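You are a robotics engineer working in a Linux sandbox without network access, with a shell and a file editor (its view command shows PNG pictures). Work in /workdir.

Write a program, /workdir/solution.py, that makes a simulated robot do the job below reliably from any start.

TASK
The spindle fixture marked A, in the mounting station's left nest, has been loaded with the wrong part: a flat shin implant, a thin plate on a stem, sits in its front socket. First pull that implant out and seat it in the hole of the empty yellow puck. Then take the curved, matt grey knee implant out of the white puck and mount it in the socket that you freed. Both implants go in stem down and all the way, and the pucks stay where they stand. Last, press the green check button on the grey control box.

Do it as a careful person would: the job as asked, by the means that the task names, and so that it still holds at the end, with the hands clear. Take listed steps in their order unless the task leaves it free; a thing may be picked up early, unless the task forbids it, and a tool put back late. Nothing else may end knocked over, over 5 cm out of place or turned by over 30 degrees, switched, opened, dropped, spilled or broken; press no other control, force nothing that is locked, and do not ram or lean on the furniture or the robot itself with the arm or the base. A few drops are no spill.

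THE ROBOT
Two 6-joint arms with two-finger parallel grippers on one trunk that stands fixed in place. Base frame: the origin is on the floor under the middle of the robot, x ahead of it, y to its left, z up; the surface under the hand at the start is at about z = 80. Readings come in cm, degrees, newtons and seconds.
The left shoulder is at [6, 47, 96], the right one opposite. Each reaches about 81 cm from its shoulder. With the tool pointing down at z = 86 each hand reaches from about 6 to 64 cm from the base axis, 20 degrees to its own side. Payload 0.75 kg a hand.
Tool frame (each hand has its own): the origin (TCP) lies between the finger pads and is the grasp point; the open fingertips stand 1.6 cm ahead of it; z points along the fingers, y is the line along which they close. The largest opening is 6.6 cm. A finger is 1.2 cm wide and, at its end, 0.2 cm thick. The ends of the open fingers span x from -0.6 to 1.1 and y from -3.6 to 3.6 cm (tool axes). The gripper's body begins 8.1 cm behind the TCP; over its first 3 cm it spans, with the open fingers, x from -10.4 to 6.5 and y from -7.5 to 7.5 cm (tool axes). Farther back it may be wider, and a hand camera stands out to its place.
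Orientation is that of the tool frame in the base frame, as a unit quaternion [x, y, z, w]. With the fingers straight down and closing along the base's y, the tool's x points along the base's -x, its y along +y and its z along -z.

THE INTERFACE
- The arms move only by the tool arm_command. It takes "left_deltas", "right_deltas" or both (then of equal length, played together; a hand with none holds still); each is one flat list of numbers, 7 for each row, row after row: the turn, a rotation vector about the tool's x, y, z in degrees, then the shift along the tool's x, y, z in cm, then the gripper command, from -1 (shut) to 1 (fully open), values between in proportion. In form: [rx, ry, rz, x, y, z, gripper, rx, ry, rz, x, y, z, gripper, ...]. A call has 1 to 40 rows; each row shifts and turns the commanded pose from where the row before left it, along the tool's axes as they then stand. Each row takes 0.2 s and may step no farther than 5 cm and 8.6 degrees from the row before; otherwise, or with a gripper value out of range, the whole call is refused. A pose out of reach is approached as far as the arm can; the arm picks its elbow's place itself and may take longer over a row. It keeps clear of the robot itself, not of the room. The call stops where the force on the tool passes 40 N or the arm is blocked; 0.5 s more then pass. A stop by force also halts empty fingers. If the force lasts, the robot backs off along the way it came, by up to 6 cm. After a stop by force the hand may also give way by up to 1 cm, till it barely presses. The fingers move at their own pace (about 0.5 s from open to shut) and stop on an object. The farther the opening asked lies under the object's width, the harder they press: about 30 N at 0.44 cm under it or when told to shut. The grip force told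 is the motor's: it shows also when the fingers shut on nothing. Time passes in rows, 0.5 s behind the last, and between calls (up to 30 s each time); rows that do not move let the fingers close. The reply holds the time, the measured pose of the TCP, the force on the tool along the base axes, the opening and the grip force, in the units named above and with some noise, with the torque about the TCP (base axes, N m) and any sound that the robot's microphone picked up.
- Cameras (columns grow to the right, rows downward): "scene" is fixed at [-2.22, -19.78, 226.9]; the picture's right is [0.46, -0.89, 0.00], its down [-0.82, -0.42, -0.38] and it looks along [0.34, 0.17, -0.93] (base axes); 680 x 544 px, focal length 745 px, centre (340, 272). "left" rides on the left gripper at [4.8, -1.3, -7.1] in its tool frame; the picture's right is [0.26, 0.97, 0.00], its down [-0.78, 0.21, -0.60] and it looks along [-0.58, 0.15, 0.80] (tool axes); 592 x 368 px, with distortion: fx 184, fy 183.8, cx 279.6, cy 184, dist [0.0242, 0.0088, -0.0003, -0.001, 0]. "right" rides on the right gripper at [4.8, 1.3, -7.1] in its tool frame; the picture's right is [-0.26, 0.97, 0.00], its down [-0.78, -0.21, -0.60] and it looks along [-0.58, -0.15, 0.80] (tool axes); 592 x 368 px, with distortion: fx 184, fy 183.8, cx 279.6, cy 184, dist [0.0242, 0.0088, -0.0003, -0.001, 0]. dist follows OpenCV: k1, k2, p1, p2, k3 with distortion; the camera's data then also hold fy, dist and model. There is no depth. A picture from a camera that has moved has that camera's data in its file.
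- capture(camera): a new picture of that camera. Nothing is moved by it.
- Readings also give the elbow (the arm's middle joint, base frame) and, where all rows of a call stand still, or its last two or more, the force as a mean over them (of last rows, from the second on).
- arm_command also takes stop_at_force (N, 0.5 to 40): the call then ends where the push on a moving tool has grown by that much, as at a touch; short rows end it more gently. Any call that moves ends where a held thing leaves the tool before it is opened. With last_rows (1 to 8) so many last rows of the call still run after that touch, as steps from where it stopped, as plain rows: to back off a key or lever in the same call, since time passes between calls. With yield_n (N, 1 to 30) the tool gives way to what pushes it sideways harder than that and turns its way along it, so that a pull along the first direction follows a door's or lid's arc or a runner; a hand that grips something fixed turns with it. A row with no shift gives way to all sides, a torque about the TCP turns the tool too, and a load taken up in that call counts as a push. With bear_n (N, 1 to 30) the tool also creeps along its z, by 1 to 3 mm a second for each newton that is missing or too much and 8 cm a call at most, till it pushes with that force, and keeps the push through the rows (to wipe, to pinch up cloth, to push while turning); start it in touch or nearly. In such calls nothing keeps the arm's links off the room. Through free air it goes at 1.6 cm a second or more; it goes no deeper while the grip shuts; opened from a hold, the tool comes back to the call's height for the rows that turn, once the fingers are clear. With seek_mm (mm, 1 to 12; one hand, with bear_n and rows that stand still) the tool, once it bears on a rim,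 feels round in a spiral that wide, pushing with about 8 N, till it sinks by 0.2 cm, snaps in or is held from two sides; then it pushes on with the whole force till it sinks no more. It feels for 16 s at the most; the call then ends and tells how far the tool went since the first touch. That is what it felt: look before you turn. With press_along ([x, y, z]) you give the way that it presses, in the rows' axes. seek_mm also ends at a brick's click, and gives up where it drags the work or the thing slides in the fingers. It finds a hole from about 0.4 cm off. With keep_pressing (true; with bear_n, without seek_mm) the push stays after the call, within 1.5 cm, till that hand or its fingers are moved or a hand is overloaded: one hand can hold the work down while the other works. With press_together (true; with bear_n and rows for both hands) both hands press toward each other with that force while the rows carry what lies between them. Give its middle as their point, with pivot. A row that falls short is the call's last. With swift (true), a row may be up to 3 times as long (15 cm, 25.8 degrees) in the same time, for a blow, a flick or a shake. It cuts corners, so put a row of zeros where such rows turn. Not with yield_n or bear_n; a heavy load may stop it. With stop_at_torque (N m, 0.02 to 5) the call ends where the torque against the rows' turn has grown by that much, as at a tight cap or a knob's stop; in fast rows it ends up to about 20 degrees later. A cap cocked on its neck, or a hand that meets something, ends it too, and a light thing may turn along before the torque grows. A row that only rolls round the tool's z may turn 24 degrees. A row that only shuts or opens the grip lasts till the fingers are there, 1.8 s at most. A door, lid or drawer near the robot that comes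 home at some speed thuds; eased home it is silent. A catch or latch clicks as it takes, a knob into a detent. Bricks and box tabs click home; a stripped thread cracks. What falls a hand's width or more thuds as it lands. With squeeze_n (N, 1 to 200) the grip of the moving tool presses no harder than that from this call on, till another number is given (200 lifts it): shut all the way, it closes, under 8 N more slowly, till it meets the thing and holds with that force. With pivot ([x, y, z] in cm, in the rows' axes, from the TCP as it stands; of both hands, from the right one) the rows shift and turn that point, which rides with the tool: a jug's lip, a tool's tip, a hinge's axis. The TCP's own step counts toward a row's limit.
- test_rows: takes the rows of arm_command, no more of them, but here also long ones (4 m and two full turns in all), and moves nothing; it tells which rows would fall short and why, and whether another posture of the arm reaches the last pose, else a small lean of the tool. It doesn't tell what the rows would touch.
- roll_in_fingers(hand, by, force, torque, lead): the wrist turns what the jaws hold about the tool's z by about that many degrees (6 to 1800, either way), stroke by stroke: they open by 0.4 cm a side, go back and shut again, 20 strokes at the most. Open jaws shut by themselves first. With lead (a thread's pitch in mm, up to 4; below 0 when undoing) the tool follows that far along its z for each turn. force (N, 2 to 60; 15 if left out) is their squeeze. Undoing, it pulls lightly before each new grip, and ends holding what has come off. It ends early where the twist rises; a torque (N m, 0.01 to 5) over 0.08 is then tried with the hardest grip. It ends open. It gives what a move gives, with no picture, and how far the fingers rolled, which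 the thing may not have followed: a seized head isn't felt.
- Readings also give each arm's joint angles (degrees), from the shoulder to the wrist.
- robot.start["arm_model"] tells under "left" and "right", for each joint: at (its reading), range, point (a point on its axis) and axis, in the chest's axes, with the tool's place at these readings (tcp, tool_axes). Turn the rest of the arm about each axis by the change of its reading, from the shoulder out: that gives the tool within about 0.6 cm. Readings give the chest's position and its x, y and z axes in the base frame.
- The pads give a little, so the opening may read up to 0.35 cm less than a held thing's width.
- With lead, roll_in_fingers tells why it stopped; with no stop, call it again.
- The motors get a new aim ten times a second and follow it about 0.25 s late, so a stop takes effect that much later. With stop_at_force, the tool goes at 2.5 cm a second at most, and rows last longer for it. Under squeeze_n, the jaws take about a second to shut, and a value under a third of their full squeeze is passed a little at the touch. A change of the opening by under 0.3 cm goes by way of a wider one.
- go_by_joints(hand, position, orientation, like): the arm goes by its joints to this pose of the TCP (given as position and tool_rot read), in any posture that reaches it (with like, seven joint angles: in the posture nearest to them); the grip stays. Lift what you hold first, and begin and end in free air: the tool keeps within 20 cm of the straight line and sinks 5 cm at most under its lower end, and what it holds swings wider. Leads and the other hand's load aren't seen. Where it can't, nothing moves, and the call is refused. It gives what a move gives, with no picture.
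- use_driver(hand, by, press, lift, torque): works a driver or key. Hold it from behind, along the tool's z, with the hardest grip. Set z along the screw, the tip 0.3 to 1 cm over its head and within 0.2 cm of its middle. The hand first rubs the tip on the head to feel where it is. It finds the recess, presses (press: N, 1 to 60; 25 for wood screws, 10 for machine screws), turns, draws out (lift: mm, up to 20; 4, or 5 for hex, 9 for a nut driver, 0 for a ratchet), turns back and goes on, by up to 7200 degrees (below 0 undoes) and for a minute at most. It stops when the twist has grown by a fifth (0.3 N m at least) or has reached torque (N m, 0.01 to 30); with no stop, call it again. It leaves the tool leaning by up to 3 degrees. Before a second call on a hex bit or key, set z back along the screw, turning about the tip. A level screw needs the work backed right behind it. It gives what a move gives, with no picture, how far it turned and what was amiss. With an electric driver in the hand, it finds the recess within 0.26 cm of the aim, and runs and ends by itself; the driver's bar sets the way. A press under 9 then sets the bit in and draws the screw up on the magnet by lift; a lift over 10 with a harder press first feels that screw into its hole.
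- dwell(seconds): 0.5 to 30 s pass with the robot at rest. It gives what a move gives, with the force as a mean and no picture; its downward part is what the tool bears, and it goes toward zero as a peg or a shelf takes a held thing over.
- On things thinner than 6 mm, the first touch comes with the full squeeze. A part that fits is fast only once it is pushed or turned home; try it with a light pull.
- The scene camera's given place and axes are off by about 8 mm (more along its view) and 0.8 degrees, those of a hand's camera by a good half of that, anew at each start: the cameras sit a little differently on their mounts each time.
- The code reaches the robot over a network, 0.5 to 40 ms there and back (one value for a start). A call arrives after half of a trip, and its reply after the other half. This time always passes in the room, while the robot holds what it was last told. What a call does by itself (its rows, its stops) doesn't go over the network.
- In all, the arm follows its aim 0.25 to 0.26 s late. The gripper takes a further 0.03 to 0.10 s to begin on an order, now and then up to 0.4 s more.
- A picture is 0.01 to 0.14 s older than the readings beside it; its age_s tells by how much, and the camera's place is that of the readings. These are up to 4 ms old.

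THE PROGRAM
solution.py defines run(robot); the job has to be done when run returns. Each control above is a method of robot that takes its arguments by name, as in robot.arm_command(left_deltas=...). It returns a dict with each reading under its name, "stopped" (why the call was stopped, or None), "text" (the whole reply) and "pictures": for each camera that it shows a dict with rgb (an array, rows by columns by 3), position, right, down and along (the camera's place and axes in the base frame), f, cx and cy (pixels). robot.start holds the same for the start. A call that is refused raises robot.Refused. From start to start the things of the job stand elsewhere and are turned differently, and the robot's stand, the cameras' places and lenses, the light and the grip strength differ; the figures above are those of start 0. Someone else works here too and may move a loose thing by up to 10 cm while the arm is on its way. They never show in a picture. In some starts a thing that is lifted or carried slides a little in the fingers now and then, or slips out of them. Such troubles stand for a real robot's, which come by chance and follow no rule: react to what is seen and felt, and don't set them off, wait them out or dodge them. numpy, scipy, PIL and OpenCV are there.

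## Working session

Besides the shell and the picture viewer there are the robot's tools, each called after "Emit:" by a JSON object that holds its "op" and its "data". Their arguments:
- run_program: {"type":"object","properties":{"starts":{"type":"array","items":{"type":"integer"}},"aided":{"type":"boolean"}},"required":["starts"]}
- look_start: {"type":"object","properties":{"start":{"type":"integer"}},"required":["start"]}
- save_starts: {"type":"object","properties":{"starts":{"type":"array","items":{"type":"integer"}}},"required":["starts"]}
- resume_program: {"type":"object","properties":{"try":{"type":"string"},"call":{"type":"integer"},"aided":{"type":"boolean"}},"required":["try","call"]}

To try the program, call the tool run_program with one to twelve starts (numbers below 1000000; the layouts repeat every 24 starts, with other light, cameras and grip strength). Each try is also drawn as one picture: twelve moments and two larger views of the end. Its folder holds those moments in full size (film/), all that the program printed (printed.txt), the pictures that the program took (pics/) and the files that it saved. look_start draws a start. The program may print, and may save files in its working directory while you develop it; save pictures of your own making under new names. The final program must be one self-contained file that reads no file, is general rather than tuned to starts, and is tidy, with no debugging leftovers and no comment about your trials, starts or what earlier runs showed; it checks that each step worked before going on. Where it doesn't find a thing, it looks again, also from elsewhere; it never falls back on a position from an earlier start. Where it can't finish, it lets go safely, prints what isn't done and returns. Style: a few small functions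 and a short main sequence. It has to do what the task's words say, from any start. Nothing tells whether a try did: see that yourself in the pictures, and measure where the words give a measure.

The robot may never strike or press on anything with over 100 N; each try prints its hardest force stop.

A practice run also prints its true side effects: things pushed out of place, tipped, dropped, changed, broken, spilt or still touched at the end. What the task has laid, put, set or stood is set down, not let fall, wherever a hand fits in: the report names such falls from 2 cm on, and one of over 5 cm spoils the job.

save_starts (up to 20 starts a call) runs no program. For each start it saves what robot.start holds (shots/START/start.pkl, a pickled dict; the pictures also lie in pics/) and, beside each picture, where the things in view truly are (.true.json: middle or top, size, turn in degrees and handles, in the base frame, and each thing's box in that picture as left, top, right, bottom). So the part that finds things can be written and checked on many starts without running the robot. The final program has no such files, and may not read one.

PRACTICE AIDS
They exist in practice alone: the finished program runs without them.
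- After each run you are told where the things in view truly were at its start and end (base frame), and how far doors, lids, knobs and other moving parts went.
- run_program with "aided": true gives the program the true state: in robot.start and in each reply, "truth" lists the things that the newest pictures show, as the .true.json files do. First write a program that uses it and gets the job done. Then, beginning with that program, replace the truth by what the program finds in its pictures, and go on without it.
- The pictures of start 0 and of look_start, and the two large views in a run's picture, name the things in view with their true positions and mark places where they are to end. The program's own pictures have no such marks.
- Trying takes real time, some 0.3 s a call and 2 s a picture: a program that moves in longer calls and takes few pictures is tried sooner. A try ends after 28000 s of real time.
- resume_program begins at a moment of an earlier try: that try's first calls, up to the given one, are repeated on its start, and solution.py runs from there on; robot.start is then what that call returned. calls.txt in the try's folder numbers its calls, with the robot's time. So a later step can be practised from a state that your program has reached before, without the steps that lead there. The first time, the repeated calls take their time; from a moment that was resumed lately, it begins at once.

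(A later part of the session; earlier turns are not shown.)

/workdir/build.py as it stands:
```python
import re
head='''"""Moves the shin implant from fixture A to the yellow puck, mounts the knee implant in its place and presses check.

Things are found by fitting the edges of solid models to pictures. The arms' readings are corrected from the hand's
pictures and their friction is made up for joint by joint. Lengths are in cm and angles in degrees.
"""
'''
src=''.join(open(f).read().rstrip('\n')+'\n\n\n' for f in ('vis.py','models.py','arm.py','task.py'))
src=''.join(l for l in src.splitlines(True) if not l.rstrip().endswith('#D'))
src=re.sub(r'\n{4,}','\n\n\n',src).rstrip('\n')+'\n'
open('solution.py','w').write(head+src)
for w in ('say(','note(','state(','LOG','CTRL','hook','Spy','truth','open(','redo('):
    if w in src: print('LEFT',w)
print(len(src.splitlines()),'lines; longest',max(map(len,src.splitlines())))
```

```bash
cd /workdir && sed -n 1,420p sol_final_v2.py
```

```text
"""Moves the shin implant from fixture A to the yellow puck, mounts the knee implant in its place and presses check.

Things are found by fitting the edges of solid models to pictures. The arms' readings are corrected from the hand's
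pictures and their friction is made up for joint by joint. Lengths are in cm and angles in degrees.
"""
from contextlib import suppress
from functools import cached_property
from itertools import product

import cv2
import numpy as np
from scipy.ndimage import map_coordinates
from scipy.spatial import ConvexHull
from scipy.spatial.transform import Rotation

UP = np.array([0.0, 0.0, 1.0])


# Poses and solids

def pose(position=(0, 0, 0), turn=(0, 0, 0)):
    """4 x 4 pose from a position and a rotation vector in degrees."""
    T = np.eye(4)
    T[:3, :3], T[:3, 3] = Rotation.from_rotvec(turn, degrees=True).as_matrix(), position
    return T


def inv(T):
    return np.linalg.inv(T)


def apply(T, points):
    return np.asarray(points) @ T[:3, :3].T + T[:3, 3]


def turn_of(T):
    return Rotation.from_matrix(T[:3, :3]).as_rotvec(degrees=True)


def unit(v):
    return v / (np.linalg.norm(v, axis=-1, keepdims=True) + 1e-12)


def turned_by_each(turns, points):
    return points @ Rotation.from_rotvec(turns, degrees=True).as_matrix().transpose(0, 2, 1)


def bell(x, width):
    return np.exp(-0.5 * (x / width) ** 2)


class Part:
    """A convex solid. tone: +1 if it looks brighter than what is round it, -1 if darker, 0 if either.

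    Edges longer than span only bridge a hollow of the real thing."""

    def __init__(self, points, tone=0, weight=1.0, span=np.inf):
        self.points, self.tone, self.weight, self.span = np.array(points, float), tone, weight, span
        hull = ConvexHull(self.points)
        self.planes = np.unique(hull.equations.round(6), axis=0)
        face, corner = np.nonzero(hull.neighbors > np.arange(len(hull.neighbors))[:, None])
        n1, n2 = hull.equations[face, :3], hull.equations[hull.neighbors[face, corner], :3]
        a, b = (self.points[hull.simplices[face, (corner + k) % 3]] for k in (1, 2))
        real = (np.sum(n1 * n2, 1) < 0.99999) & (np.linalg.norm(b - a, axis=1) < span)
        self.n1, self.n2, self.a, self.b = n1[real], n2[real], a[real], b[real]

    def outline(self, eye, spacing):
        """Rows of point, tangent, outward direction, tone and weight on its silhouette and sharp edges."""
        front1, front2 = (np.sum((eye - self.a) * n, 1) > 0 for n in (self.n1, self.n2))
        sharp = np.sum(self.n1 * self.n2, 1) < 0.5
        shown = np.nonzero((front1 != front2) | (sharp & front1))[0]
        ends = np.cumsum(np.linalg.norm(self.b - self.a, axis=1)[shown])
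        at = np.arange(spacing / 2, ends[-1], spacing)
        i = np.searchsorted(ends, at)
        e = shown[i]
        along = unit(self.b - self.a)[e]
        tone = self.tone * (front1 != front2)[e]
        return np.c_[self.b[e] - along * (ends[i] - at)[:, None], along, unit(self.n1 + self.n2)[e],
                     tone, np.full(len(e), self.weight)]

    def hides(self, points, eye):
        start = points @ self.planes[:, :3].T + self.planes[:, 3] + 0.01
        rate = self.planes[:, :3] @ eye + self.planes[:, 3] + 0.01 - start
        t = -start / np.where(rate == 0, 1e-9, rate)
        return np.where(rate < 0, t, 0).max(1) < np.where(rate >= 0, t, 1).min(1)


def outline(parts, eye, spacing):
    rows = []
    for part in (p for p in parts if p.weight):
        edge = part.outline(eye, spacing)
        for other in (p for p in parts if p is not part):
            edge = edge[~other.hides(edge[:, :3], eye)]
        rows.append(edge)
    return np.vstack(rows)


def disc(radius, z, x=0.0, y=0.0):
    a = np.linspace(0, 2 * np.pi, 48, endpoint=False)
    return np.c_[x + radius * np.cos(a), y + radius * np.sin(a), np.full(48, z)]


def cylinder(radius, z0, z1, x=0.0, y=0.0, **look):
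    return Part(np.vstack([disc(radius, z0, x, y), disc(radius, z1, x, y)]), **look)


def label(x, half_width, z0, z1, y=0.0, **look):
    return Part(list(product((x, x + 0.004), (y - half_width, y + half_width), (z0, z1))), **look)


# Finding things in pictures

class View:
    """A picture with its camera. With further frames, edges count by how many of the frames show them."""

    def __init__(self, picture):
        self.data = picture
        self.focal, self.centre = (picture['f'], picture.get('fy', picture['f'])), (picture['cx'], picture['cy'])
        self.dist = np.array(picture.get('dist', [0] * 5), float)
        self.frames = [picture['rgb'].astype(np.float32)]
        self.camera = np.eye(4)
        self.camera[:3] = np.transpose([picture[k] for k in ('right', 'down', 'along', 'position')])
        self.free = np.zeros(picture['rgb'].shape[:2], np.uint8)
        self.free[4:-4, 4:-4] = 1

    def project(self, points):
        c = (np.asarray(points) - self.camera[:3, 3]) @ self.camera[:3, :3]
        x, y = (np.clip(c[..., k] / np.maximum(c[..., 2], 0.1), -4, 4) for k in (0, 1))
        k1, k2, p1, p2, _ = self.dist
        r2 = x * x + y * y
        gain = 1 + k1 * r2 + k2 * r2 * r2
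        x, y = x * gain + 2 * p1 * x * y + p2 * (r2 + 2 * x * x), y * gain + p1 * (r2 + 2 * y * y) + 2 * p2 * x * y
        return np.stack([x, y], -1) * self.focal + self.centre

    def rays(self, uv):
        xy = cv2.undistortPoints((np.reshape(uv, (-1, 1, 2)) - self.centre) / self.focal, np.eye(3), self.dist)[:, 0]
        return np.c_[xy, np.ones(len(xy))] @ self.camera[:3, :3].T

    def levelling_turn(self, doubt):
        """The camera's turn, of about doubt degrees, that puts the station's straight edges along the base axes."""
        grey = cv2.cvtColor(self.data['rgb'], cv2.COLOR_RGB2GRAY)
        ends = cv2.createLineSegmentDetector().detect(grey)[0].reshape(-1, 2, 2)
        length = np.linalg.norm(ends[:, 0] - ends[:, 1], axis=1)
        keep = (length > 12) & self.is_free(ends.mean(1))
        planes = unit(np.cross(self.rays(ends[keep, 0]), self.rays(ends[keep, 1])))
        rng, best, weight = np.random.default_rng(0), np.zeros(3), np.minimum(length[keep], 80)
        for spread, scale in ((doubt + 1, 1.5), (1.5, 0.8), (0.5, 0.5), (0.15, 0.5)):
            turns = best + rng.normal(size=(1500, 3)) * spread
            miss = np.degrees(np.abs(turned_by_each(turns, planes)).min(2))
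            score = bell(miss, scale) @ weight - 60 * np.sum((turns / doubt) ** 2, 1)
            best = turns[score.argmax()]
        return best

    def cover(self, parts, T, margin=3):
        """Leave out what these parts hide."""
        for part in parts:
            hull = cv2.convexHull(self.project(apply(T, part.points)).round().astype(np.int32))
            cv2.fillConvexPoly(self.free, hull, 0)
            cv2.polylines(self.free, [hull], True, 0, 2 * margin + 1)
        return self

    @property
    def rgb(self):
        return self.frames[-1]

    def copy(self, frames=None):
        twin = View(self.data)
        twin.camera, twin.free, twin.frames = self.camera, self.free.copy(), frames or self.frames
        return twin

    def edges(self, parts, T, pixels):
        """Samples of the parts' visible edges about that many pixels apart, their places and normals in the picture."""
        eye = apply(inv(T), self.camera[:3, 3])
        middle = np.mean([p.points.mean(0) for p in parts], 0)
        edge = outline(parts, eye, pixels * np.linalg.norm(eye - middle) / self.focal[0])
        uv = self.project(apply(T, edge[:, :3]))
        along, out = (self.project(apply(T, edge[:, :3] + 0.01 * edge[:, k:k + 3])) - uv for k in (3, 6))
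        normal = unit(along[:, ::-1] * [1, -1])
        return edge, uv, normal * np.where(np.sum(normal * out, 1) < 0, -1, 1)[:, None]

    def is_free(self, uv):
        return map_coordinates(self.free, [uv[..., 1], uv[..., 0]], order=0) > 0

    @cached_property
    def edge_layers(self):
        """Its thin edges at three blurs: 16 layers by the direction in which it brightens, then 8 without sign."""
        layers = np.zeros((16, *self.free.shape), np.float32)
        for rgb in self.frames:
            smooth = cv2.GaussianBlur(rgb, None, 0.7)
            gx, gy = cv2.Sobel(smooth, cv2.CV_32F, 1, 0) / 8, cv2.Sobel(smooth, cv2.CV_32F, 0, 1) / 8
            channel = np.argmax(gx ** 2 + gy ** 2, 2)[..., None]
            gx, gy = (np.take_along_axis(g, channel, 2)[..., 0] for g in (gx, gy))
            thin = cv2.Canny(np.int16(gx * 50), np.int16(gy * 50), 70, 130, L2gradient=True) * self.free > 0
            strength, angle = np.minimum(np.hypot(gx, gy)[thin] / 6, 1), np.arctan2(gy, gx)[thin]
            agreement = np.exp(14 * (np.cos(angle - np.arange(16)[:, None] * np.pi / 8) - 1))
            layers[:, thin] += strength * agreement / len(self.frames)
        layers = np.concatenate([layers, layers[:8] + layers[8:]])
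        return {blur: np.array([cv2.GaussianBlur(m, None, blur) for m in layers]) for blur in (3.0, 1.8, 1.0)}

    def steps(self, uv, normal, tone, reach):
        """Offset along each normal to the likeliest brightness step, and that step's height per pixel."""
        s = np.arange(-reach - 1, reach + 1.01, 0.5)
        lines = [((uv + side * normal[:, ::-1] * [1, -1])[:, None] + s[:, None] * normal[:, None]).astype(np.float32)
                 for side in (-1.5, -0.75, 0, 0.75, 1.5)]
        across = np.mean([[cv2.remap(rgb, at, None, cv2.INTER_LINEAR) for rgb in self.frames] for at in lines], 0)
        slope = (across[:, :, :-3] - across[:, :, 3:]) / 1.5
        height = np.mean(np.sqrt(np.sqrt(np.mean(slope ** 2, 3)) * (slope.sum(3) * tone[:, None] >= 0)), 0) ** 2
        s, low, mid, high = (s[2:-2][:-1] + 0.25), height[:, :-2], height[:, 1:-1], height[:, 2:]
        merit = np.minimum(mid, 12) * (1 + mid / 200) * (mid >= low) * (mid >= high) * bell(s, 0.6 * reach)
        pick = np.arange(len(uv)), merit.argmax(1)
        shift = 0.25 * (high - low)[pick] / np.maximum((2 * mid - low - high)[pick], 1e-6)
        return s[pick[1]] + np.clip(shift, -0.25, 0.25), mid[pick] * (merit[pick] > 0)


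def matches(view, parts, T, reach):
    """The parts' edge samples, each with its offset to the edge in the picture and how far to trust that."""
    edge, uv, normal = view.edges(parts, T, 2.0)
    free = view.is_free(uv)
    edge, uv, normal = edge[free], uv[free], normal[free]
    if len(edge) == 0:
        return edge, uv, normal, np.zeros(0), np.zeros(0)
    offset, height = view.steps(uv, normal, edge[:, 9], reach)
    return edge, uv, normal, offset, np.clip((height - 1) / 4, 0, 1)


def refine(view, parts, T, spread, reaches=(6, 4, 3, 2, 2)):
    """Fit the pose to the picture's edges; spread is how far off T may be (cm and degrees, own axes).

    Returns the pose and the share of the expected edges that the picture shows."""
    x, share = np.zeros(6), 0.0
    for reach in reaches:
        now = T @ pose(x[:3], x[3:])
        edge, uv, normal, offset, trust = matches(view, parts, now, reach)
        if len(edge) < 25:
            return T, 0.0
        J = np.transpose([np.sum((view.project(apply(now @ pose(d[:3], d[3:]), edge[:, :3])) - uv) * normal, 1) / 0.01
                          for d in np.eye(6) * 0.01])
        dx, prior = np.zeros(6), np.diag(4 / np.square(spread))
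        for scale in (reach, reach / 2, reach / 4, reach / 4):
            w = trust * edge[:, 10] / (1 + ((offset - J @ dx) / scale) ** 2) ** 2
            dx = np.linalg.solve(J.T @ (w[:, None] * J) + prior, J.T @ (w * offset) - prior @ x)
        x += dx
        share = np.average(trust * bell(offset - J @ dx, 0.7), weights=edge[:, 10])
    return T @ pose(x[:3], x[3:]), share


def likely_poses(view, parts, T, spread, count):
    """Of count poses up to twice spread away from T, the few whose edges suit the picture best, with their scores."""
    rng = np.random.default_rng(0)
    edge, _, normal = view.edges(parts, T, 2.0)
    pick = rng.choice(len(edge), 200, p=edge[:, 10] / edge[:, 10].sum())
    edge, normal = edge[pick], normal[pick]
    bins = np.round(np.arctan2(normal[:, 1], normal[:, 0]) / (np.pi / 8)).astype(int) % 16
    layer = np.where(edge[:, 9] == 0, 16 + bins % 8, np.where(edge[:, 9] < 0, bins, (bins + 8) % 16))
    tries = rng.uniform(-2, 2, (count, 6)) * spread
    for blur, layers in view.edge_layers.items():
        uv = view.project(apply(T, turned_by_each(tries[:, 3:], edge[:, :3]) + tries[:, None, :3])).round().astype(int)
        u, v = np.clip(uv[..., 0], 0, layers.shape[2] - 1), np.clip(uv[..., 1], 0, layers.shape[1] - 1)
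        score = np.sum(layers[layer, v, u] * view.free[v, u], 1) / np.maximum(view.free[v, u].sum(1), 140)
        best = np.argsort(-score)[:40]
        found, places = tries[best], uv[best]
        tries = np.repeat(found, 25, 0) + rng.normal(size=(1000, 6)) * spread * 0.05 * blur
        tries[::25] = found
    distinct = [0]
    for i in range(40):
        if len(distinct) < 4 and np.abs(places[i] - places[distinct]).max((1, 2)).min() > 3:
            distinct.append(i)
    return [(score[best[i]], T @ pose(found[i, :3], found[i, 3:])) for i in distinct]


def search(view, parts, guesses, spread, count=1500):
    """The best fit of the parts round any of the guessed poses."""
    poses = [scored for T in guesses for scored in likely_poses(view, parts, T, np.array(spread), count)]
    poses.sort(key=lambda scored: -scored[0])
    return max((refine(view, parts, T, spread) for _, T in poses[:6]), key=lambda fit: fit[1])


def coloured_spot(view, tint, places, radius):
    """In a grid of places, the middle of the disc that stands out most by this tint."""
    uv = view.project(places).astype(np.float32)
    rgb = cv2.remap(view.rgb, uv, None, cv2.INTER_LINEAR)
    share = np.min(rgb @ np.transpose(tint), 2) / (rgb.mean(2) + 60) * view.is_free(uv)
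    cells = radius / np.linalg.norm(places[0, 0] - places[0, 1])
    merit = cv2.GaussianBlur(share, None, 0.6 * cells) - cv2.GaussianBlur(share, None, 2 * cells)
    return pose(places[np.unravel_index(merit.argmax(), merit.shape)])


# The shapes of the things

def finger(gap, side, sections, **look):
    """One finger from its cross-sections: (z, x from, x to, y from, y to), y counted from the jaw's face."""
    corners = [[x, side * (gap / 2 + y), z] for z, x0, x1, y0, y1 in sections for x in (x0, x1) for y in (y0, y1)]
    return Part(corners, **look)


def fingertips(gap):
    tip, cut = (1.6, -0.12, 0.87, 0, 0.145), (-1.79, 1.81, 0.38, 2.29)
    return [part for side in (1, -1) for part in (finger(gap, side, [tip, (-3, -1.74, 1.76, 0.43, 2.24)], tone=-1),
                                                  finger(gap, side, [(-2.95, *cut), (-3.05, *cut)], weight=0))]


def whole_fingers(gap):
    blade = [(1.6, -0.12, 0.87, 0, 0.145), (-5.5, -2.6, 2.25, 0.6, 3.4)]
    root = [(-3.8, -2, 2, 0.4, 2.7), (-5, -2.4, 2.9, 0.5, 3.3), (-6.8, -2.4, 2.9, 0.5, 3.6)]
    return [finger(gap, side, sections) for side in (1, -1) for sections in (blade, root)]


def arch(rows):
    """Points of the knee implant from their angle over its front (degrees), y and radius."""
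    angle, y, radius = np.transpose(rows)
    return np.c_[-0.02 - radius * np.cos(np.radians(angle)), y, 4.9 + radius * np.sin(np.radians(angle))]


def knee_body():
    profile = (-0.6, 2.54), (0.6, 2.67), (1.2, 2.82), (1.8, 2.86), (2.35, 2.86), (2.7, 2.81), (2.92, 2.66), (2.98, 2.46)
    half = arch([(a, y, r) for a in range(0, 181, 10) for y, r in profile if y > 1 or a < 130]
                + [(-15, 0.8 * y, r - 0.2) for y, r in profile]
                + [(a, 1.9 + y, 2.51) for a, w in ((188, 0.88), (193, 0.68), (196, 0.35)) for y in (-w, w)])
    front = arch([(-31.3, 1.36, 2.7), (-29.1, 1.82, 2.7), (-25, 2.18, 2.69), (-20, 2.49, 2.65), (-10, 2.82, 2.58),
                  (0, 2.97, 2.54), (8, 2.8, 2.46), (-20, 1.8, 2.8), (-10, 2.3, 2.8), (-15, 2, 2.2)])
    return [Part(half, span=1.9), Part(half * [1, -1, 1], span=1.9), Part(np.vstack([front, front * [1, -1, 1]]))]


def plate():
    rim = disc(1, 0)[:, :2]
    rim = np.sign(rim) * np.abs(rim) ** 0.88 * [2.33, 3.44]
    return Part(np.vstack([np.c_[rim, np.full(48, z)] for z in (4.7, 5.23)]))


def stem(length):
    """A stem, and the line where its dark chamfer begins."""
    return [Part(np.vstack([disc(0.48, 0), disc(0.6, 0.2), disc(0.6, length)]), weight=2),
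            Part(np.vstack([disc(0.6, 0.2), disc(0.3, 0.5)]), tone=1, weight=2)]


def moved(parts, T, **look):
    return [Part(apply(T, p.points), **{'tone': p.tone, 'weight': p.weight, 'span': p.span, **look}) for p in parts]


# Origins: a holder's in its hole's mouth, an implant's at its stem's tip, the panel's on the check button.
# z is up and x leads away from the robot.
DEPTH = 2.6
SEATED = pose([0, 0, -DEPTH])
PUCK = [cylinder(4.6, -4.37, -2.7), Part(np.vstack([disc(4.58, -2.7), disc(4.45, -2.56)])),
        Part(np.vstack([disc(1.585, -2.56), disc(1.585, -0.07), disc(1.52, 0)]), weight=2)]
FIXTURE = [part for x, y in ((0, 0), (8.25, 4.76), (8.25, -4.76))
           for part in (cylinder(1.23, -2.53, -0.02, x, y, weight=2), cylinder(1.235, -7, -2.53, x, y))] + [
    cylinder(1.38, -3.39, 11.95, 5.52), cylinder(7.5, -12, -5.6, 5.52, weight=0), cylinder(4.8, 24, 27, 5.52, weight=0),
    Part(np.vstack([disc(1.6, 11.95, 5.52), disc(4, 12.67, 5.52), disc(4, 22.93, 5.52)]), tone=-1),
    label(-1.32, 0.45, -4.52, -3.31, tone=1, weight=4), label(1.19, 0.82, 19.14, 21.18, tone=1, weight=3)]
PANEL = [cylinder(1.31, -1.07, 0, weight=2), cylinder(1.31, -1.07, 0, 0, 5.5, weight=2),
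         cylinder(2.05, 1.53, 2.72, 1, 17.8), cylinder(1.05, -1.07, 1.53, 1, 17.8, tone=-1),
         cylinder(2.94, -1.08, -1.07, 1, 17.8)]
MOUTH = [cylinder(1.0, -4, 0)]
KNEE = knee_body() + stem(5.5)
SHIN = [plate(), *stem(3.6),
        Part(np.vstack([disc(0.6, 3.3), disc(0.95, 4.7), [[0.6, 1.7, 4.7], [0.6, -1.7, 4.7]]]), weight=0)]


# The arms

def heading(yaw, pitch, roll=0.0, position=(0, 0, 0)):
    """Tool pose that points along yaw and down by pitch; with no roll, its camera hangs underneath."""
    turn = Rotation.from_euler('ZYX', [yaw, pitch, roll], degrees=True).as_rotvec(degrees=True)
    return pose(position, turn) @ pose(turn=[0, 90, 0])


def difference(A, B):
    """Shift and turn from pose A to pose B, along the base axes."""
    return np.r_[B[:3, 3] - A[:3, 3], turn_of(B @ inv(A))]


class Unfinished(Exception):
    """A step cannot be done."""


class Lost(Unfinished):
    """Things are not as they were last seen; a new look may help."""


def capture(robot, camera):
    return View(robot.capture(camera=camera)['pictures'][camera])


def scene_view(robot):
    view = capture(robot, 'scene')
    eye = view.camera[:3, 3]
    view.camera = pose(eye, view.levelling_turn(1.0)) @ pose(-eye) @ view.camera
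    return view


WRIST = np.array([0.0, 0.0, -20.0])
OPEN = 6.6


class Hand:
    """One arm and its gripper. Poses are those of the fingers where the hand's camera sees them.

    load is the implant that it holds, and held that implant's pose in the hand."""
    load = held = width = None

    def __init__(self, robot, side):
        self.robot, self.side, self.opening = robot, side, 1.0
        self.model, self.chest = robot.start['arm_model'][side], np.array(robot.start['chest position'])
        self.joints = [i for i, axis in enumerate(self.model['axis']) if any(axis)]
        self.limits = np.array(self.model['range'])[self.joints].T
        self.bend = self.mount = self.looked_from = np.eye(4)
        self.read(robot.start)
        self.aim, self.home = self.q.copy(), self.pose
        # How far a joint's aim must lead it before friction lets it turn: backwards, forwards (degrees).
        self.lead = np.array([[-0.1, -2.1, -0.4, -0.1, -0.2, -0.1], [0.1, 0.0, 0.4, 0.1, 0.1, 0.1]])

    def read(self, reply):
        self.reply, self.gap = reply, reply[self.side + '_finger_gap']
        turn = Rotation.from_quat(reply[self.side + '_tool_rot']).as_rotvec(degrees=True)
        self.tool = pose(reply[self.side + '_position'], turn)
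        self.q = self.inverse(self.tool, np.array(reply[self.side + '_joint angles'])[self.joints])[0]

    @property
    def pose(self):
```

```bash
cd /workdir && sed -n 420,720p sol_final_v2.py
```

```text
    def pose(self):
        return self.tool @ self.bend

    def forward(self, q):
        """Tool pose at these joint angles, and its Jacobian."""
        T, axes, points = pose(self.chest), [], []
        for angle, i in zip(q, self.joints):
            axis, point = np.array(self.model['axis'][i]), np.array(self.model['point'][i])
            axes.append(T[:3, :3] @ axis)
            points.append(apply(T, point))
            T = T @ pose(point, (angle - self.model['at'][i]) * unit(axis)) @ pose(-point)
        T = T @ pose(self.model['tcp'], turn_of(np.transpose(self.model['tool_axes'])))
        return T, np.vstack([np.radians(np.cross(axes, T[:3, 3] - np.array(points))).T, np.transpose(axes)])

    def inverse(self, tool, q):
        """Joint angles near q for this tool pose, and whether they reach it."""
        for _ in range(25):
            T, J = self.forward(q)
            error = difference(T, tool)
            if np.abs(error).max() < 0.003:
                break
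            step = np.linalg.solve(J.T @ J + 1e-4 * np.eye(6), J.T @ error)
            q = np.clip(q + step / max(1, np.abs(step).max() / 15), *self.limits)
        return q, np.abs(error).max() < 0.1

    def plan(self, goals, step):
        """Joint angles along straight ways from goal to goal; None if a part of them is out of reach."""
        q, path = self.q, []
        for goal in goals:
            begin = self.forward(q)[0]
            way = difference(begin, goal @ inv(self.bend))
            count = int(np.ceil(max(np.linalg.norm(way[:3]) / step, np.linalg.norm(way[3:]) / (2.2 * step), 1)))
            for share in np.arange(1, count + 1) / count:
                T = pose(turn=share * way[3:]) @ begin
                T[:3, 3] = begin[:3, 3] + share * way[:3]
                q, reached = self.inverse(T, q)
                if not reached:
                    return None
                path.append(q)
        return path

    def rows(self, aims):
        poses = [self.forward(q)[0] for q in [self.aim] + aims]
        steps = [inv(a) @ b for a, b in zip(poses, poses[1:])]
        return {self.side + '_deltas': [float(v) for T in steps for v in (*turn_of(T), *T[:3, 3], self.opening)]}

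    def aims(self, path):
        """Aims that take up each joint's slack before it turns, so the hand keeps to the path; and the last turn."""
        aims, q, lead = [], self.q, np.clip(self.aim - self.q, *self.lead)
        for following in path:
            turn = (following - q) * (np.abs(following - q) > [0.03, 0.08, 0.08, 0.1, 0.1, 0.1])
            wanted = np.where(turn == 0, lead, np.where(turn > 0, self.lead[1], self.lead[0]))
            if np.abs(wanted - lead).max() > 0.5:
                aims += [q + wanted] * (2 if abs(wanted[1] - lead[1]) > 1 else 1)
            aims.append(following + wanted)
            q, lead = following, wanted
        return aims, turn

    def can_reach(self, *goals):
        path = self.plan(goals, 3.5)
        if path is None:
            return False
        return 'fall short' not in self.robot.test_rows(**self.rows(self.aims(path)[0][-40:]))['text']

    def send(self, aims):
        """Command these joint angles one after another, with rows between where a step would be too long."""
        wanted, aims = aims, []
        for a, b in zip([self.aim] + wanted, wanted):
            way = difference(self.forward(a)[0], self.forward(b)[0])
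            between = int(max(np.linalg.norm(way[:3]) / 4.5, np.linalg.norm(way[3:]) / 7.5))
            aims += list(np.linspace(a, b, 2 + between)[1:])
        for first in range(0, len(aims), 40):
            self.read(self.robot.arm_command(**self.rows(aims[first:first + 40])))
            self.aim = aims[first:first + 40][-1]
            if self.reply['stopped']:
                self.aim = self.q.copy()
                return False
        return True

    def follow(self, path, touching=False):
        before, (aims, turn) = self.q, self.aims(path)
        done = self.send(aims + aims[-1:])
        if done and not touching:
            self.learn(np.sign(turn), np.abs(self.q - before) > 0.15)
        return done

    def learn(self, way, turned):
        """A joint at rest lies within its slack, and one that has just turned lies at the end of it."""
        trail = self.aim - self.q
        end = np.where(way > 0, self.lead[1], self.lead[0])
        self.lead += np.where((way != 0) & (turned | (way * (trail - end) > 0)), 0.5 * (trail - end), 0)

    def move(self, *goals, step=2.0, touching=False):
        """Go straight to each goal. The joints' friction alone can stop a call, so a free move is repeated slower."""
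        for pace in (step, step / 2, step / 3):
            path = self.plan(goals, pace)
            if path is None:
                raise Lost(f'a place is out of the {self.side} hand\'s reach')
            if self.follow(path, touching) or touching:
                return
        raise Lost(f'the {self.side} arm is blocked')

    def lift(self, by, step=2.0):
        self.move(pose([0, 0, by]) @ self.pose, step=step)

    def retreat(self, by):
        self.move(self.pose @ pose([0, 0, -by]), step=1.2)

    def swing(self, angle):
        """Turn the whole arm about its shoulder's upright axis, to this reading."""
        angles = np.linspace(self.q[0], angle, 2 + int(abs(angle - self.q[0]) / 3))[1:]
        self.follow([np.r_[a, self.q[1:]] for a in angles])

    def set_gap(self, gap):
        self.opening, self.load = min(2 * gap / OPEN - 1, 1), None
        self.send([self.aim] * 4)

    def grip(self, implant, grasp, width):
        self.set_gap(0)
        self.load, self.held, self.width = implant, inv(grasp), width

    def holds(self):
        return self.load is not None and self.width / 2 < self.gap < self.width + 0.6

    def look(self):
        """A picture from the hand. The station's straight edges in it tell how the hand is truly turned."""
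        view = capture(self.robot, self.side)
        view.camera = self.pose @ self.mount @ inv(self.tool) @ view.camera
        view.cover(whole_fingers(self.gap), self.pose)
        doubt = min(1 + np.linalg.norm(difference(self.looked_from, self.tool)) / 10, 4)
        self.straighten(view, view.levelling_turn(doubt))
        self.looked_from = self.tool
        return view

    def straighten(self, view, turn):
        """The hand and its picture lie turned by this much more, round the wrist, than was thought."""
        before = self.pose
        self.bend = self.bend @ pose(WRIST, turn @ before[:3, :3]) @ pose(-WRIST)
        view.camera = self.pose @ inv(before) @ view.camera
        return self.pose @ inv(before)

    def find_fingers(self):
        """Where the camera sits on the hand, from where it sees the fingertips."""
        view = capture(self.robot, self.side)
        T, _ = search(view, fingertips(self.gap), [self.tool], [0.55, 0.55, 0.55, 0.1, 0.1, 0.1], 8000)
        self.mount = pose(-(inv(self.tool) @ T)[:3, 3])


# The job

YELLOW, GREEN = [[1, 0, -1], [0, 1, -1]], [[-1, 1, 0], [0, 1, -1]]
NEAR, FAR = [0.35, 0.35, 0.35, 0.6, 0.6, 0.6], [1.3, 1.3, 1.3, 1.2, 1.2, 1.2]
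TABLE = 80.0
FINGERTIPS = pose([-0.4, 0, -1.6])


class Shin:
    """Pinched flat by its plate, from the front.

    It counts as seen where a picture has more than the share shown of its edges.
    grasp and review are poses of the hand; the implant may slide and turn round pinch, to within play of one of slides.
    Its tip comes to the hole by way of entry, is measured at the places in showing, is drawn along sweep till
    overshoot past the hole's middle, and is pushed in by depth."""
    name, parts, shown = 'shin implant', SHIN, 0.45
    width, height, depth = 0.53, 5.23, 1.8
    grasp = pose([-0.2, 0, 4.965]) @ heading(0, 0, -90) @ pose([-1.7, 0, -1.6])
    review = heading(0, 30, -90, [0, 0, 1]) @ pose([-2.5, 0, -8])
    pinch, play = pose([-0.6, 1.3, 4.965]), [0.4, 0.5, 0.05, 0.6, 0.6, 6]
    slides = [pose(), pose([0.8, 0, 0])]
    entry, showing = [-3, 0, 8], [[-2.5, 0, 4.5], [0, 1, 4], [0, 0, 2.5]]
    sweep, overshoot = np.array([1.0, 0, 0]), 0.35


class Knee:
    """Pinched across its width, from the front. The other hand can hold it by the stem, from behind."""
    name, parts, shown = 'knee implant', KNEE, 0.58
    width, height, depth = 5.65, 7.55, 2.8
    grasp = pose([0, 0, 4.9]) @ heading(0, 20) @ pose([0.2, 0, -2.0])
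    stem_grasp = pose([0.5, 0, 1.5]) @ heading(180, 15)
    review = pose([-7, 0, 0]) @ SEATED @ grasp
    pinch, play = pose([-2.15, 0, 5.95]), [0.3, 0.1, 0.3, 1.2, 3.2, 2]
    slides = [pose([0, 0, -before], [0, swing, 0]) @ pose([0, 0, -after])
              for before, after in ((0.3, 0), (1.3, 0), (0, 1.3)) for swing in range(-21, 90, 12)]
    entry, showing = [-17.5, -2, 8], [[-10, -7.5, 6], [-8, -6, 5.5], [-7, -5, 4]]
    sweep, overshoot = np.array([0, 1.0, 0]), 0.8


def check_grip(hand):
    if hand.load and not hand.holds():
        raise Unfinished(f'the {hand.load.name} has slipped out of the fingers')


class Holder:
    """A puck, the fixture or the control box, with the implant that stands in it at first.

    area: x from, x to, y from, y to and z of where to look for it. yaw: the direction from which it is loaded."""

    def __init__(self, name, shape, area, tint=None, load=None):
        self.name, self.shape, self.area, self.tint, self.load = name, shape, area, tint, load
        self.pose, self.yaw = None, 0

    @property
    def parts(self):
        return self.shape + (moved(self.load.parts, SEATED) if self.load else [])

    def places(self, step):
        x0, x1, y0, y1, z = self.area
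        x, y = np.meshgrid(np.arange(x0, x1, step), np.arange(y0, y1, step))
        return np.dstack([x, y, np.full(x.shape, z)])

    def find_in(self, view):
        if not self.tint:
            guesses = [pose(place) for place in self.places(12).reshape(-1, 3)]
            return search(view, self.parts, guesses, [3, 3, 0.3, 0.1, 0.1, 0.3], 3000)
        drop, radius = (2.1, 4.6) if self.shape is PUCK else (0, 1.3)
        guess = pose([0, 0, drop]) @ coloured_spot(view, self.tint, self.places(0.25) - [0, 0, drop], radius)
        return search(view, self.parts, [guess], [0.6, 0.6, 0.3, 0.1, 0.1, 0.3])

    def spot(self, views):
        """Find it roughly, anywhere in its area, in whichever picture shows it best."""
        T, share = max((self.find_in(view) for view in views), key=lambda fit: fit[1])
        self.pose = T if share > 0.45 else None

    def track(self, hand, spreads=(NEAR, FAR), hidden=None):
        """Look from the hand, and place it by that picture. hidden: parts and pose of what stands in front of it."""
        check_grip(hand)
        view = hand.look()
        hidden = (hand.load.parts, hand.pose @ hand.held) if hand.load else hidden
        clear = view.copy().cover(*hidden) if hidden else view
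        for spread in spreads:
            T, share = search(clear, self.parts, [self.pose], spread, 3000 if spread is NEAR else 12000)
            if share > 0.6:
                break
        if share < 0.55:
            raise Lost(f'the {self.name} is not to be seen')
        upright = np.degrees(np.cross(T[:3, 2], UP)) if self.shape is PUCK else -turn_of(T)
        self.pose = hand.straighten(view, upright) @ T
        if not self.load:
            self.pose = pose(self.pose[:3, 3])
        return view


class HandedKnee:
    """The knee implant in the other hand, near an expected pose."""
    MIDDLE = pose([0, 0, 4.5])

    def __init__(self, expected):
        self.expected = self.pose = expected

    def track(self, hand):
        view, guesses = hand.look(), [self.expected @ self.MIDDLE, self.pose @ self.MIDDLE]
        T, share = search(view, moved(KNEE, inv(self.MIDDLE)), guesses, [0.8, 0.8, 0.8, 2, 4.5, 2], 25000)
        if share > 0.4:
            self.pose = T @ inv(self.MIDDLE)


def close_in(hand, thing, place):
    """Go along the fingers to this place at the thing, and look again after each step."""
    for back, within in ((6, 1.0), (3.2, 0.25), (1.5, 0.25), (0, 0.25)):
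        goal = place @ pose([0, 0, -back])
        for _ in range(4):
            hand.move(thing.pose @ goal, step=1.5)
            thing.track(hand)
            if np.linalg.norm(difference(hand.pose, thing.pose @ goal)[:3]) < within:
                break


def take(hand, holder, vantage):
    """Grip the holder's implant and pull it straight up out of its hole."""
    implant = holder.load
    hand.move(holder.pose @ vantage, step=3)
    holder.track(hand, [FAR[:5] + [3 if holder.shape is PUCK else 1.2]])
    hand.set_gap(implant.width + 2.1)
    close_in(hand, holder, SEATED @ implant.grasp)
    hand.grip(implant, implant.grasp, implant.width)
    start = hand.pose
    for height in (1.5, 3.5, 5):
        if hand.holds():
            hand.move(pose([0, 0, height]) @ start, step=0.6, touching=height > 4)
            hand.look()
    if not hand.holds():
        hand.set_gap(implant.width + 2.1)
        raise Lost(f'the {implant.name} does not come out of the {holder.name}')
    holder.load = None


def swing_in(hand):
    """By how many degrees the knee implant has swung between the fingers since it was gripped."""
    return turn_of(Knee.grasp @ hand.held)[1]


def easy_yaw(hand):
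    """The direction from which the knee implant reaches the fixture with neither elbow nor wrist nearly straight."""
    return 14 - swing_in(hand) / 2


def regrip(hand, helper):
    """The helper holds the knee implant by the stem while the hand grips it anew."""
    before, between = hand.pose, heading(45, 55, 0, [42, -15, 106])
    meeting = pose([37, -4, 103], [0, 0, 90]) @ pose(turn=[0, swing_in(hand) / 2, 0]) @ inv(hand.held)
    for goal in (between, meeting, meeting):
```

```bash
cd /workdir && sed -n 720,1005p sol_final_v2.py
```

```text
    for goal in (between, meeting, meeting):
        hand.move(goal, step=3)
        hand.look()
    check_grip(hand)
    expected = hand.pose @ hand.held
    helper.move(expected @ Knee.stem_grasp @ pose([0, 0, -10]), step=3)
    knee = HandedKnee(expected)
    knee.track(helper)
    close_in(helper, knee, Knee.stem_grasp)
    helper.grip(Knee, Knee.stem_grasp, 1.15)
    if helper.holds():
        for _ in range(3):
            hand.set_gap(OPEN)
            hand.retreat(7)
            close_in(hand, HandedKnee(expected), Knee.grasp)
            hand.grip(Knee, Knee.grasp, Knee.width)
            if hand.holds():
                break
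        else:
            raise Unfinished('the knee implant cannot be gripped anew')
    helper.set_gap(OPEN)
    helper.retreat(8)
    helper.move(helper.home, step=3)
    for goal in (between, before):
        hand.move(goal, step=3)
        hand.look()


class Insertion:
    """Puts an implant into a holder's hole. Places are the stem tip's, from the mouth, in axes turned by yaw."""
    LEAN = 12

    def __init__(self, hand, implant, holder):
        self.hand, self.implant, self.holder = hand, implant, holder
        self.round_pinch = moved(implant.parts, inv(implant.pinch))

    @property
    def mouth(self):
        return self.holder.pose @ pose(turn=[0, 0, self.holder.yaw])

    @property
    def tip(self):
        return (inv(self.mouth) @ self.hand.pose @ self.hand.held)[:3, 3]

    @property
    def swung(self):
        return self.implant is Knee and not -6 < swing_in(self.hand) < 13

    def go(self, *places, lean=0, step=1.0):
        turn = lean * np.cross(UP, self.implant.sweep)
        goals = [self.mouth @ pose(place, turn) @ inv(self.hand.held) for place in places]
        self.hand.move(*goals, step=step, touching=places[-1][2] < 0)

    def guide(self, *places, lean=0, step=0.5):
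        self.go(*places, lean=lean, step=step)
        view = self.holder.track(self.hand)
        return view

    def measure(self):
        """Find how it lies in the hand, as what stands still while the background moves."""
        hand, implant, views = self.hand, self.implant, []
        for place in implant.showing:
            self.go(place, step=2)
            views.append(hand.look() if self.holder.shape is FIXTURE else self.holder.track(hand, [FAR]))
        check_grip(hand)
        stack = views[-1].copy([view.rgb for view in views])
        gripped = hand.pose @ inv(implant.grasp) @ implant.pinch
        T, _ = search(stack, self.round_pinch, [gripped @ slide for slide in implant.slides], implant.play, 3000)
        hand.held = inv(hand.pose) @ T @ inv(implant.pinch)

    def follows_slide(self, view):
        """If it has slid in the fingers since it was measured, place it anew; False where that won't do."""
        hand, pinch = self.hand, self.implant.pinch
        before = hand.pose @ hand.held @ pinch
        T, share = search(view, self.round_pinch, [before], self.implant.play)
        if share < 0.18 + refine(view, self.round_pinch, before, np.divide(NEAR, 5), (2, 2))[1]:
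            return True
        hand.held = inv(hand.pose) @ T @ inv(pinch)
        return share > 0.6 and not self.swung

    def lines_up(self, place):
        """Hover with the leaning stem just over this place."""
        for height in (1.5, 0.6, 0.6, 0.6, 0.6):
            if not self.follows_slide(self.guide(place + height * UP, lean=self.LEAN, step=1 if height > 1 else 0.5)):
                return False
            if height < 1 and np.linalg.norm((self.tip - place)[:2]) < 0.2:
                break
        return True

    def height_in_hole(self, view):
        """How far above the hole's bottom the picture shows the implant; None if it does not show it in the hole."""
        guesses = [self.mouth @ pose([0, 0, height - DEPTH]) for height in (0.1, 0.9)]
        above_mouth = view.copy().cover(MOUTH, self.mouth)
        T, share = search(above_mouth, self.implant.parts, guesses, [0.04, 0.04, 0.2, 1.2, 1.2, 5])
        return (T - self.mouth)[2, 3] + DEPTH if share > self.implant.shown else None

    def enters(self, aside):
        """Lean the stem, draw its low edge across the hole till it drops in, stand it up and push it down."""
        implant = self.implant
        middle = aside * np.cross(UP, implant.sweep)
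        start = middle - 0.35 * implant.sweep
        if not self.lines_up(start):
            return False
        self.guide(start - 0.45 * UP, middle + implant.overshoot * implant.sweep - 0.6 * UP, lean=self.LEAN, step=0.2)
        self.guide(-0.9 * UP)
        if self.tip[2] > -0.45:
            return False
        return self.height_in_hole(self.guide(-implant.depth * UP)) is not None and self.tip[2] < 0.8 - implant.depth

    def put_in(self, helper):
        self.go(self.implant.entry, step=2)
        self.hand.look()
        for aside in (0, 0, 0, 0.2, -0.2) * 2 + (0, 0.3, -0.3) * 2:
            self.measure()
            if self.swung:
                regrip(self.hand, helper)
                continue
            if self.holder.shape is FIXTURE:
                self.holder.yaw = easy_yaw(self.hand)
                self.go([-3, 0, 2.4])
                self.holder.track(self.hand, [FAR])
            if self.enters(aside):
                self.hand.set_gap(self.implant.width + 3.5)
                return self.hand.retreat(4.3)
            self.hand.lift(max(2.3 - self.tip[2], 0.5), 0.6)
        raise Unfinished(f'the {self.implant.name} does not go into the {self.holder.name}')

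    def push_home(self):
        on_top = pose([0, 0, self.implant.height - DEPTH], turn_of(self.implant.review)) @ FINGERTIPS
        self.hand.set_gap(0)
        for height in (3, -0.4, 3):
            self.hand.move(self.mouth @ pose([0, 0, height]) @ on_top, step=0.8, touching=height < 0)
        self.hand.set_gap(OPEN)

    def check(self):
        """See that it stands all the way in, if need be from other places; where it stands too high, push it down."""
        for aside in (0, 2, -2, 0):
            self.hand.move(self.mouth @ pose([0, aside, 0]) @ self.implant.review)
            height = self.height_in_hole(self.holder.track(self.hand, [FAR], (self.implant.parts, self.mouth @ SEATED)))
            if height is not None:
                if height < 0.45:
                    return
                self.push_home()
        raise Unfinished(f'the {self.implant.name} is not seen seated in the {self.holder.name}')


def free_yaw(hand, puck, other):
    """The direction from which the hand reaches the puck with most room to spare, and keeps clear of the other one."""
    for spare, yaw in product((1, 0, -1), sorted(range(-70, 30, 5), key=lambda yaw: abs(yaw + 32))):
        goal = puck.pose @ pose([0, 0, -Shin.depth - spare], [0, 0, yaw]) @ inv(hand.held)
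        body = apply(goal, [[x, 0, z] for x in (-10.4, -5, 0, 6.5) for z in (-8, -13, -19)])
        clear = other.pose is None or np.linalg.norm(body - other.pose[:3, 3], axis=1).min() > 7.5
        if clear and hand.can_reach(pose([0, 0, 13]) @ goal, goal, goal @ pose([0, 0, -4.3 - spare])):
            return yaw
    raise Lost(f'the {puck.name} is out of reach')


def withdraw(hand, holder):
    """Take the hand, and what it holds, away from the holder."""
    if holder.shape is not FIXTURE:
        return hand.lift(max(0, 102 - hand.pose[2, 3]), 1)
    if hand.holds() and holder.pose is not None:
        hand.lift(np.clip(2.3 + (holder.pose - hand.pose @ hand.held)[2, 3], 0, 5), 0.6)
    hand.retreat(10)


def lay_down(hand, pucks):
    """Lay what the hand holds on the table, well away from the pucks."""
    taken = [puck.pose[:2, 3] for puck in pucks if puck.pose is not None]
    free = [(38, y) for y in range(-60, 30, 5) if all(np.linalg.norm(place - (38, y)) > 13 for place in taken)]
    place = min(free, key=lambda place: abs(place[1] - hand.pose[1, 3]))
    along = hand.pose[:3, 2]
    above = pose(turn=unit(np.cross(UP, along)) * (80 + np.degrees(np.arcsin(along[2])))) @ hand.pose
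    above[:3, 3] = *place, 100
    hand.move(above)
    hand.look()
    lowest = min(apply(hand.pose @ hand.held, part.points)[:, 2].min() for part in hand.load.parts)
    hand.move(pose([0, 0, TABLE - 0.2 - lowest]) @ hand.pose, step=0.6, touching=True)


class Job:
    """The hands, the things and the steps of the job."""

    def __init__(self, robot):
        self.robot, self.right, self.left = robot, Hand(robot, 'right'), Hand(robot, 'left')
        self.fixture = Holder('fixture', FIXTURE, (60, 80, -40, 5, 105.6), load=Shin)
        self.yellow = Holder('yellow puck', PUCK, (24, 70, -65, 10, 84.6), YELLOW)
        self.white = Holder('white puck', PUCK, (36, 62, -40, 15, 84.6), load=Knee)
        self.panel = Holder('control box', PANEL, (40, 80, 0, 70, 87.4), GREEN)
        view = scene_view(robot)
        for holder in (self.fixture, self.yellow, self.white, self.panel):
            self.spot(holder, [view.copy()])
        for hand in (self.right, self.left):
            hand.find_fingers()
            hand.look()

    def spot(self, holder, views):
        if holder is self.white and self.yellow.pose is not None:
            views = [view.cover(PUCK, self.yellow.pose) for view in views]
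        holder.spot(views)

    def persist(self, step, hand, holder):
        """Do a step at a holder. While that is not found, swing the arm elsewhere and search its whole area again."""
        for swing in (10, -15, 35, None):
            try:
                if holder.pose is None:
                    raise Lost(f'the {holder.name} is not to be found')
                return step()
            except Lost as trouble:
                if swing is None or self.left.load:
                    raise
            withdraw(hand, holder)
            views = [hand.look()]
            hand.swing(swing if hand is self.right else -swing)
            self.spot(holder, views + [hand.look(), scene_view(self.robot)])

    def pull_shin(self):
        self.right.move(self.fixture.pose @ heading(0, 30, 0, [-18, -3, 8]), step=3)
        take(self.right, self.fixture, heading(0, 0, -90, [-11, -1.5, 4]))
        self.right.move(pose([-10, 0, 1]) @ self.right.pose)

    def seat_shin(self):
        insertion = Insertion(self.right, Shin, self.yellow)
        if self.right.load:
            self.yellow.yaw = free_yaw(self.right, self.yellow, self.white)
            insertion.put_in(self.left)
        insertion.check()
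        self.right.lift(8)
        self.right.set_gap(OPEN)

    def take_knee(self):
        take(self.right, self.white, heading(0, 55, 0, [-6, 0, 11.5]))
        self.right.lift(12)

    def mount_knee(self):
        insertion = Insertion(self.right, Knee, self.fixture)
        if self.right.load:
            self.fixture.yaw = 10
            insertion.put_in(self.left)
        insertion.check()
        self.right.move(heading(10, 45, 0, [28, -58, 112]), step=3)

    def press_button(self):
        def over(height):
            return self.panel.pose @ pose([0, 0, height]) @ heading(0, 60) @ FINGERTIPS

        hand = self.left
        hand.set_gap(0)
        hand.move(over(8) @ pose([0, 0, -3]), step=3)
        self.panel.track(hand, [FAR])
        for depth in (1.5, 2, 2.5):
            for height in (4, 2, 0.8):
                hand.move(over(height), step=0.5 if height < 2 else 1.5)
                self.panel.track(hand)
            hand.move(over(-depth), step=0.5, touching=True)
            clicked = 'click' in hand.reply['text']
            hand.move(over(4), step=1.5)
            if clicked:
                return hand.move(hand.home, step=3)
        raise Unfinished('the check button does not click')

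    def let_go(self, holder):
        """Lay down what is still held and take the hands clear, an empty one first."""
        for hand in sorted((self.right, self.left), key=Hand.holds):
            with suppress(Unfinished, self.robot.Refused):
                if hand.holds():
                    withdraw(hand, holder)
                    lay_down(hand, (self.yellow, self.white))
                hand.set_gap(OPEN)
                hand.retreat(8)


def run(robot):
    job = Job(robot)
    steps = [('pull the shin implant out of the fixture', job.pull_shin, job.right, job.fixture),
             ('seat the shin implant in the yellow puck', job.seat_shin, job.right, job.yellow),
             ('take the knee implant out of the white puck', job.take_knee, job.right, job.white),
             ('mount the knee implant in the fixture', job.mount_knee, job.right, job.fixture),
             ('press the check button', job.press_button, job.left, job.panel)]
    for done, (_, step, hand, holder) in enumerate(steps):
        try:
            job.persist(step, hand, holder)
        except (Unfinished, robot.Refused) as trouble:
            job.let_go(holder)
            print(f'Stopped: {trouble}. Not done:', '; '.join(name for name, *_ in steps[done:]))
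            return
```

```bash
cd /workdir && diff arm_v49.py arm.py; cat mk.sh; cat dev.py; cat devtail.py
```

```text
35a36
> STAND_OFF = pose([0, 0, -9])
47a49
>         self.inward = 1 if side == 'right' else -1
52c54
<         self.aim, self.home = self.q.copy(), self.pose
---
>         self.aim = self.home = self.q
103a106,116
>     def yaw_to(self, place):
>         x, y, _ = place - self.chest - self.model['point'][0]
>         return np.degrees(np.arctan2(y, x))
> 
>     def room(self, goal):
>         """By how many degrees its joints end off their limits, and its wrist keeps off straight on the way."""
>         path = self.plan([goal @ STAND_OFF, goal], 6)
>         if path is None:
>             return -np.inf
>         return min(np.abs(path[-1] - self.limits).min(), np.min(path, 0)[4])
> 
165a179,184
>     def visit(self, *goals):
>         """Make long moves, and look after each how the hand is truly turned."""
>         for goal in goals:
>             self.move(goal, step=3)
>             self.look()
> 
170c189,198
<         self.move(self.pose @ pose([0, 0, -by]), step=1.2)
---
>         """Back off along the fingers, by as much of this as is in reach."""
>         goals = [self.pose @ pose([0, 0, -back]) for back in np.linspace(by, 0, 5)]
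>         self.move(next((goal for goal in goals if self.plan([goal], 1.2)), self.pose), step=1.2)
> 
>     def turn_to(self, q):
>         """Go by the joints to these angles."""
>         for step in (3.5, 2, 1):
>             if self.follow(list(np.linspace(self.q, q, 2 + int(np.abs(q - self.q).max() / step))[1:])):
>                 return
>         raise Lost(f'the {self.side} arm is blocked')
172,175c200,207
<     def swing(self, angle):
<         """Turn the whole arm about its shoulder's upright axis, to this reading."""
<         angles = np.linspace(self.q[0], angle, 2 + int(abs(angle - self.q[0]) / 3))[1:]
<         self.follow([np.r_[a, self.q[1:]] for a in angles])
---
>     def go_home(self):
>         self.lift(max(0, 95 - self.pose[2, 3]), 1)
>         self.turn_to(self.home)
> 
>     def leave(self):
>         self.set_gap(OPEN)
>         self.retreat(7)
>         self.go_home()
cat vis.py models.py arm.py dev.py ${1:-hook.py} task.py devtail.py > solution.py

import pickle, sys
np.set_printoptions(suppress=True, linewidth=220, precision=2)
LOG=[]; CTRL=[]; OUT=open('dev.txt','w')
def say(*a): print(*a,file=OUT,flush=True)
class Spy:
    def __init__(s,robot): s.r=robot; s.start=robot.start; s.Refused=robot.Refused; s.n=0; s.last=robot.start
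    def __getattr__(s,name):
        f=getattr(s.r,name)
        def g(**kw):
            r=f(**kw); s.n+=1
            if name=='capture': LOG.append(dict(n=s.n,cam=kw['camera'],pic=r['pictures'][kw['camera']],last={k:v for k,v in s.last.items() if k not in('pictures','text','truth')},truth=r.get('truth')))
            elif name=='test_rows':
                if 'short' in r['text']: say('   test_rows',r['text'][:300])
            else:
                s.last=r
                extra=[l for l in r['text'].split('\n') if not l.startswith(('t:','left_','right_','chest','right joints','left joints','truth','stops so far'))]
                if extra or r['stopped']: say('   !!',s.n,name,extra)
            return r
        return g
def dump(): pickle.dump(LOG,open('log.pkl','wb')); pickle.dump(CTRL,open('ctrl.pkl','wb'))
def state(h,tag='',goal=None):
    r=h.reply
    say(tag,'#',h.robot.n,'t',r['t'],h.pose[:3,3].round(1),'' if goal is None else difference(goal,h.pose),'F',np.round(r[h.side+'_force']).astype(int),'gap',h.gap,'q',h.q.round().astype(int))

_look=Hand.look
def _spylook(self):
    v=_look(self); LOG[-1].update(camera=v.camera.copy(),hand=self.pose.copy(),gap=self.gap,fits=[]); return v
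Hand.look=_spylook
def note(view,parts,T,share,name=''):
    say('  fit',len(LOG)-1,name,T[:3,3],turn_of(T).round(1),round(share,2))
    LOG[-1].setdefault('fits',[]).append(([(p.points,p.tone,p.weight,p.span) for p in parts],T.copy(),share,np.packbits(view.free)))
def redo(view,hand,change):
    l=LOG[-1]; l.update(camera=view.camera.copy(),hand=hand.pose.copy()); l['fits']=[(f[0],change@f[1],f[2],f[3]) for f in l['fits']]

_run=run
def run(robot):
    try: _run(robot)
    finally: dump()
```

```bash
cd /workdir && for f in vis models arm task; do cp $f.py ${f}_v58.py; cp ${f}_v49.py $f.py; done && python build.py && diff solution.py sol_final_v2.py && echo same; grep -n "#D" task.py arm.py vis.py models.py | head -60
```

```text
1000 lines; longest 120
same
task.py:77:        say('spot', self.name, T[:3, 3], round(share, 2))  #D
task.py:87:            note(clear, self.parts, T, share, self.name)  #D
task.py:94:        redo(view, hand, self.pose @ inv(T))  #D
task.py:110:        note(view, KNEE, T @ inv(self.MIDDLE), share, 'handed')  #D
task.py:122:            state(hand, f'approach {back}', thing.pose @ goal)  #D
task.py:140:            state(hand, 'lift', pose([0, 0, height]) @ start)  #D
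task.py:159:    say('REGRIP', swing_in(hand))  #D
task.py:172:    state(helper, 'stem gripped')  #D
task.py:218:        place = places[-1]  #D
task.py:220:        state(self.hand, f'put {np.round(place, 2)} tip {self.tip} {turn_of(inv(self.mouth) @ self.hand.pose @ self.hand.held).round(1)}')  #D
task.py:221:        LOG[-1].update(place=place, tip=self.hand.pose @ self.hand.held, hole=self.holder.pose, yaw=self.holder.yaw, name=self.implant.name)  #D
task.py:234:        share = _  #D
task.py:236:        say('MEASURE', implant.name, (inv(gripped) @ T)[:3, 3], turn_of(inv(gripped) @ T).round(1), 'tip', (implant.grasp @ hand.held)[:3, 3], round(share, 2), hand.gap)  #D
task.py:237:        note(views[-1], implant.parts, hand.pose @ hand.held, share, implant.name)  #D
task.py:247:        say('SLID', self.implant.name, (inv(before) @ T)[:3, 3], turn_of(inv(before) @ T).round(1), round(share, 2))  #D
task.py:264:        say('SEEN', self.implant.name, difference(self.mouth @ SEATED, T), round(share, 2))  #D
task.py:265:        note(view, self.implant.parts, T, share, self.implant.name)  #D
task.py:304:            state(self.hand, f'push home {height}')  #D
task.py:326:            say('yaw', yaw, spare)  #D
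task.py:383:                say('LOST', trouble)  #D
task.py:429:                state(hand, f'press {height}', over(height))  #D
task.py:449:    robot = Spy(robot)  #D
task.py:456:    steps = hook(job, steps)  #D
task.py:461:            say('UNFINISHED', trouble); hand.look()  #D
arm.py:145:        CTRL.append(dict(side=self.side,before=before,want=path[-1],aim=self.aim,q=self.q,turn=turn,lead=self.lead.copy(),touching=touching,done=done,gap=self.gap,n=len(path)))  #D
```

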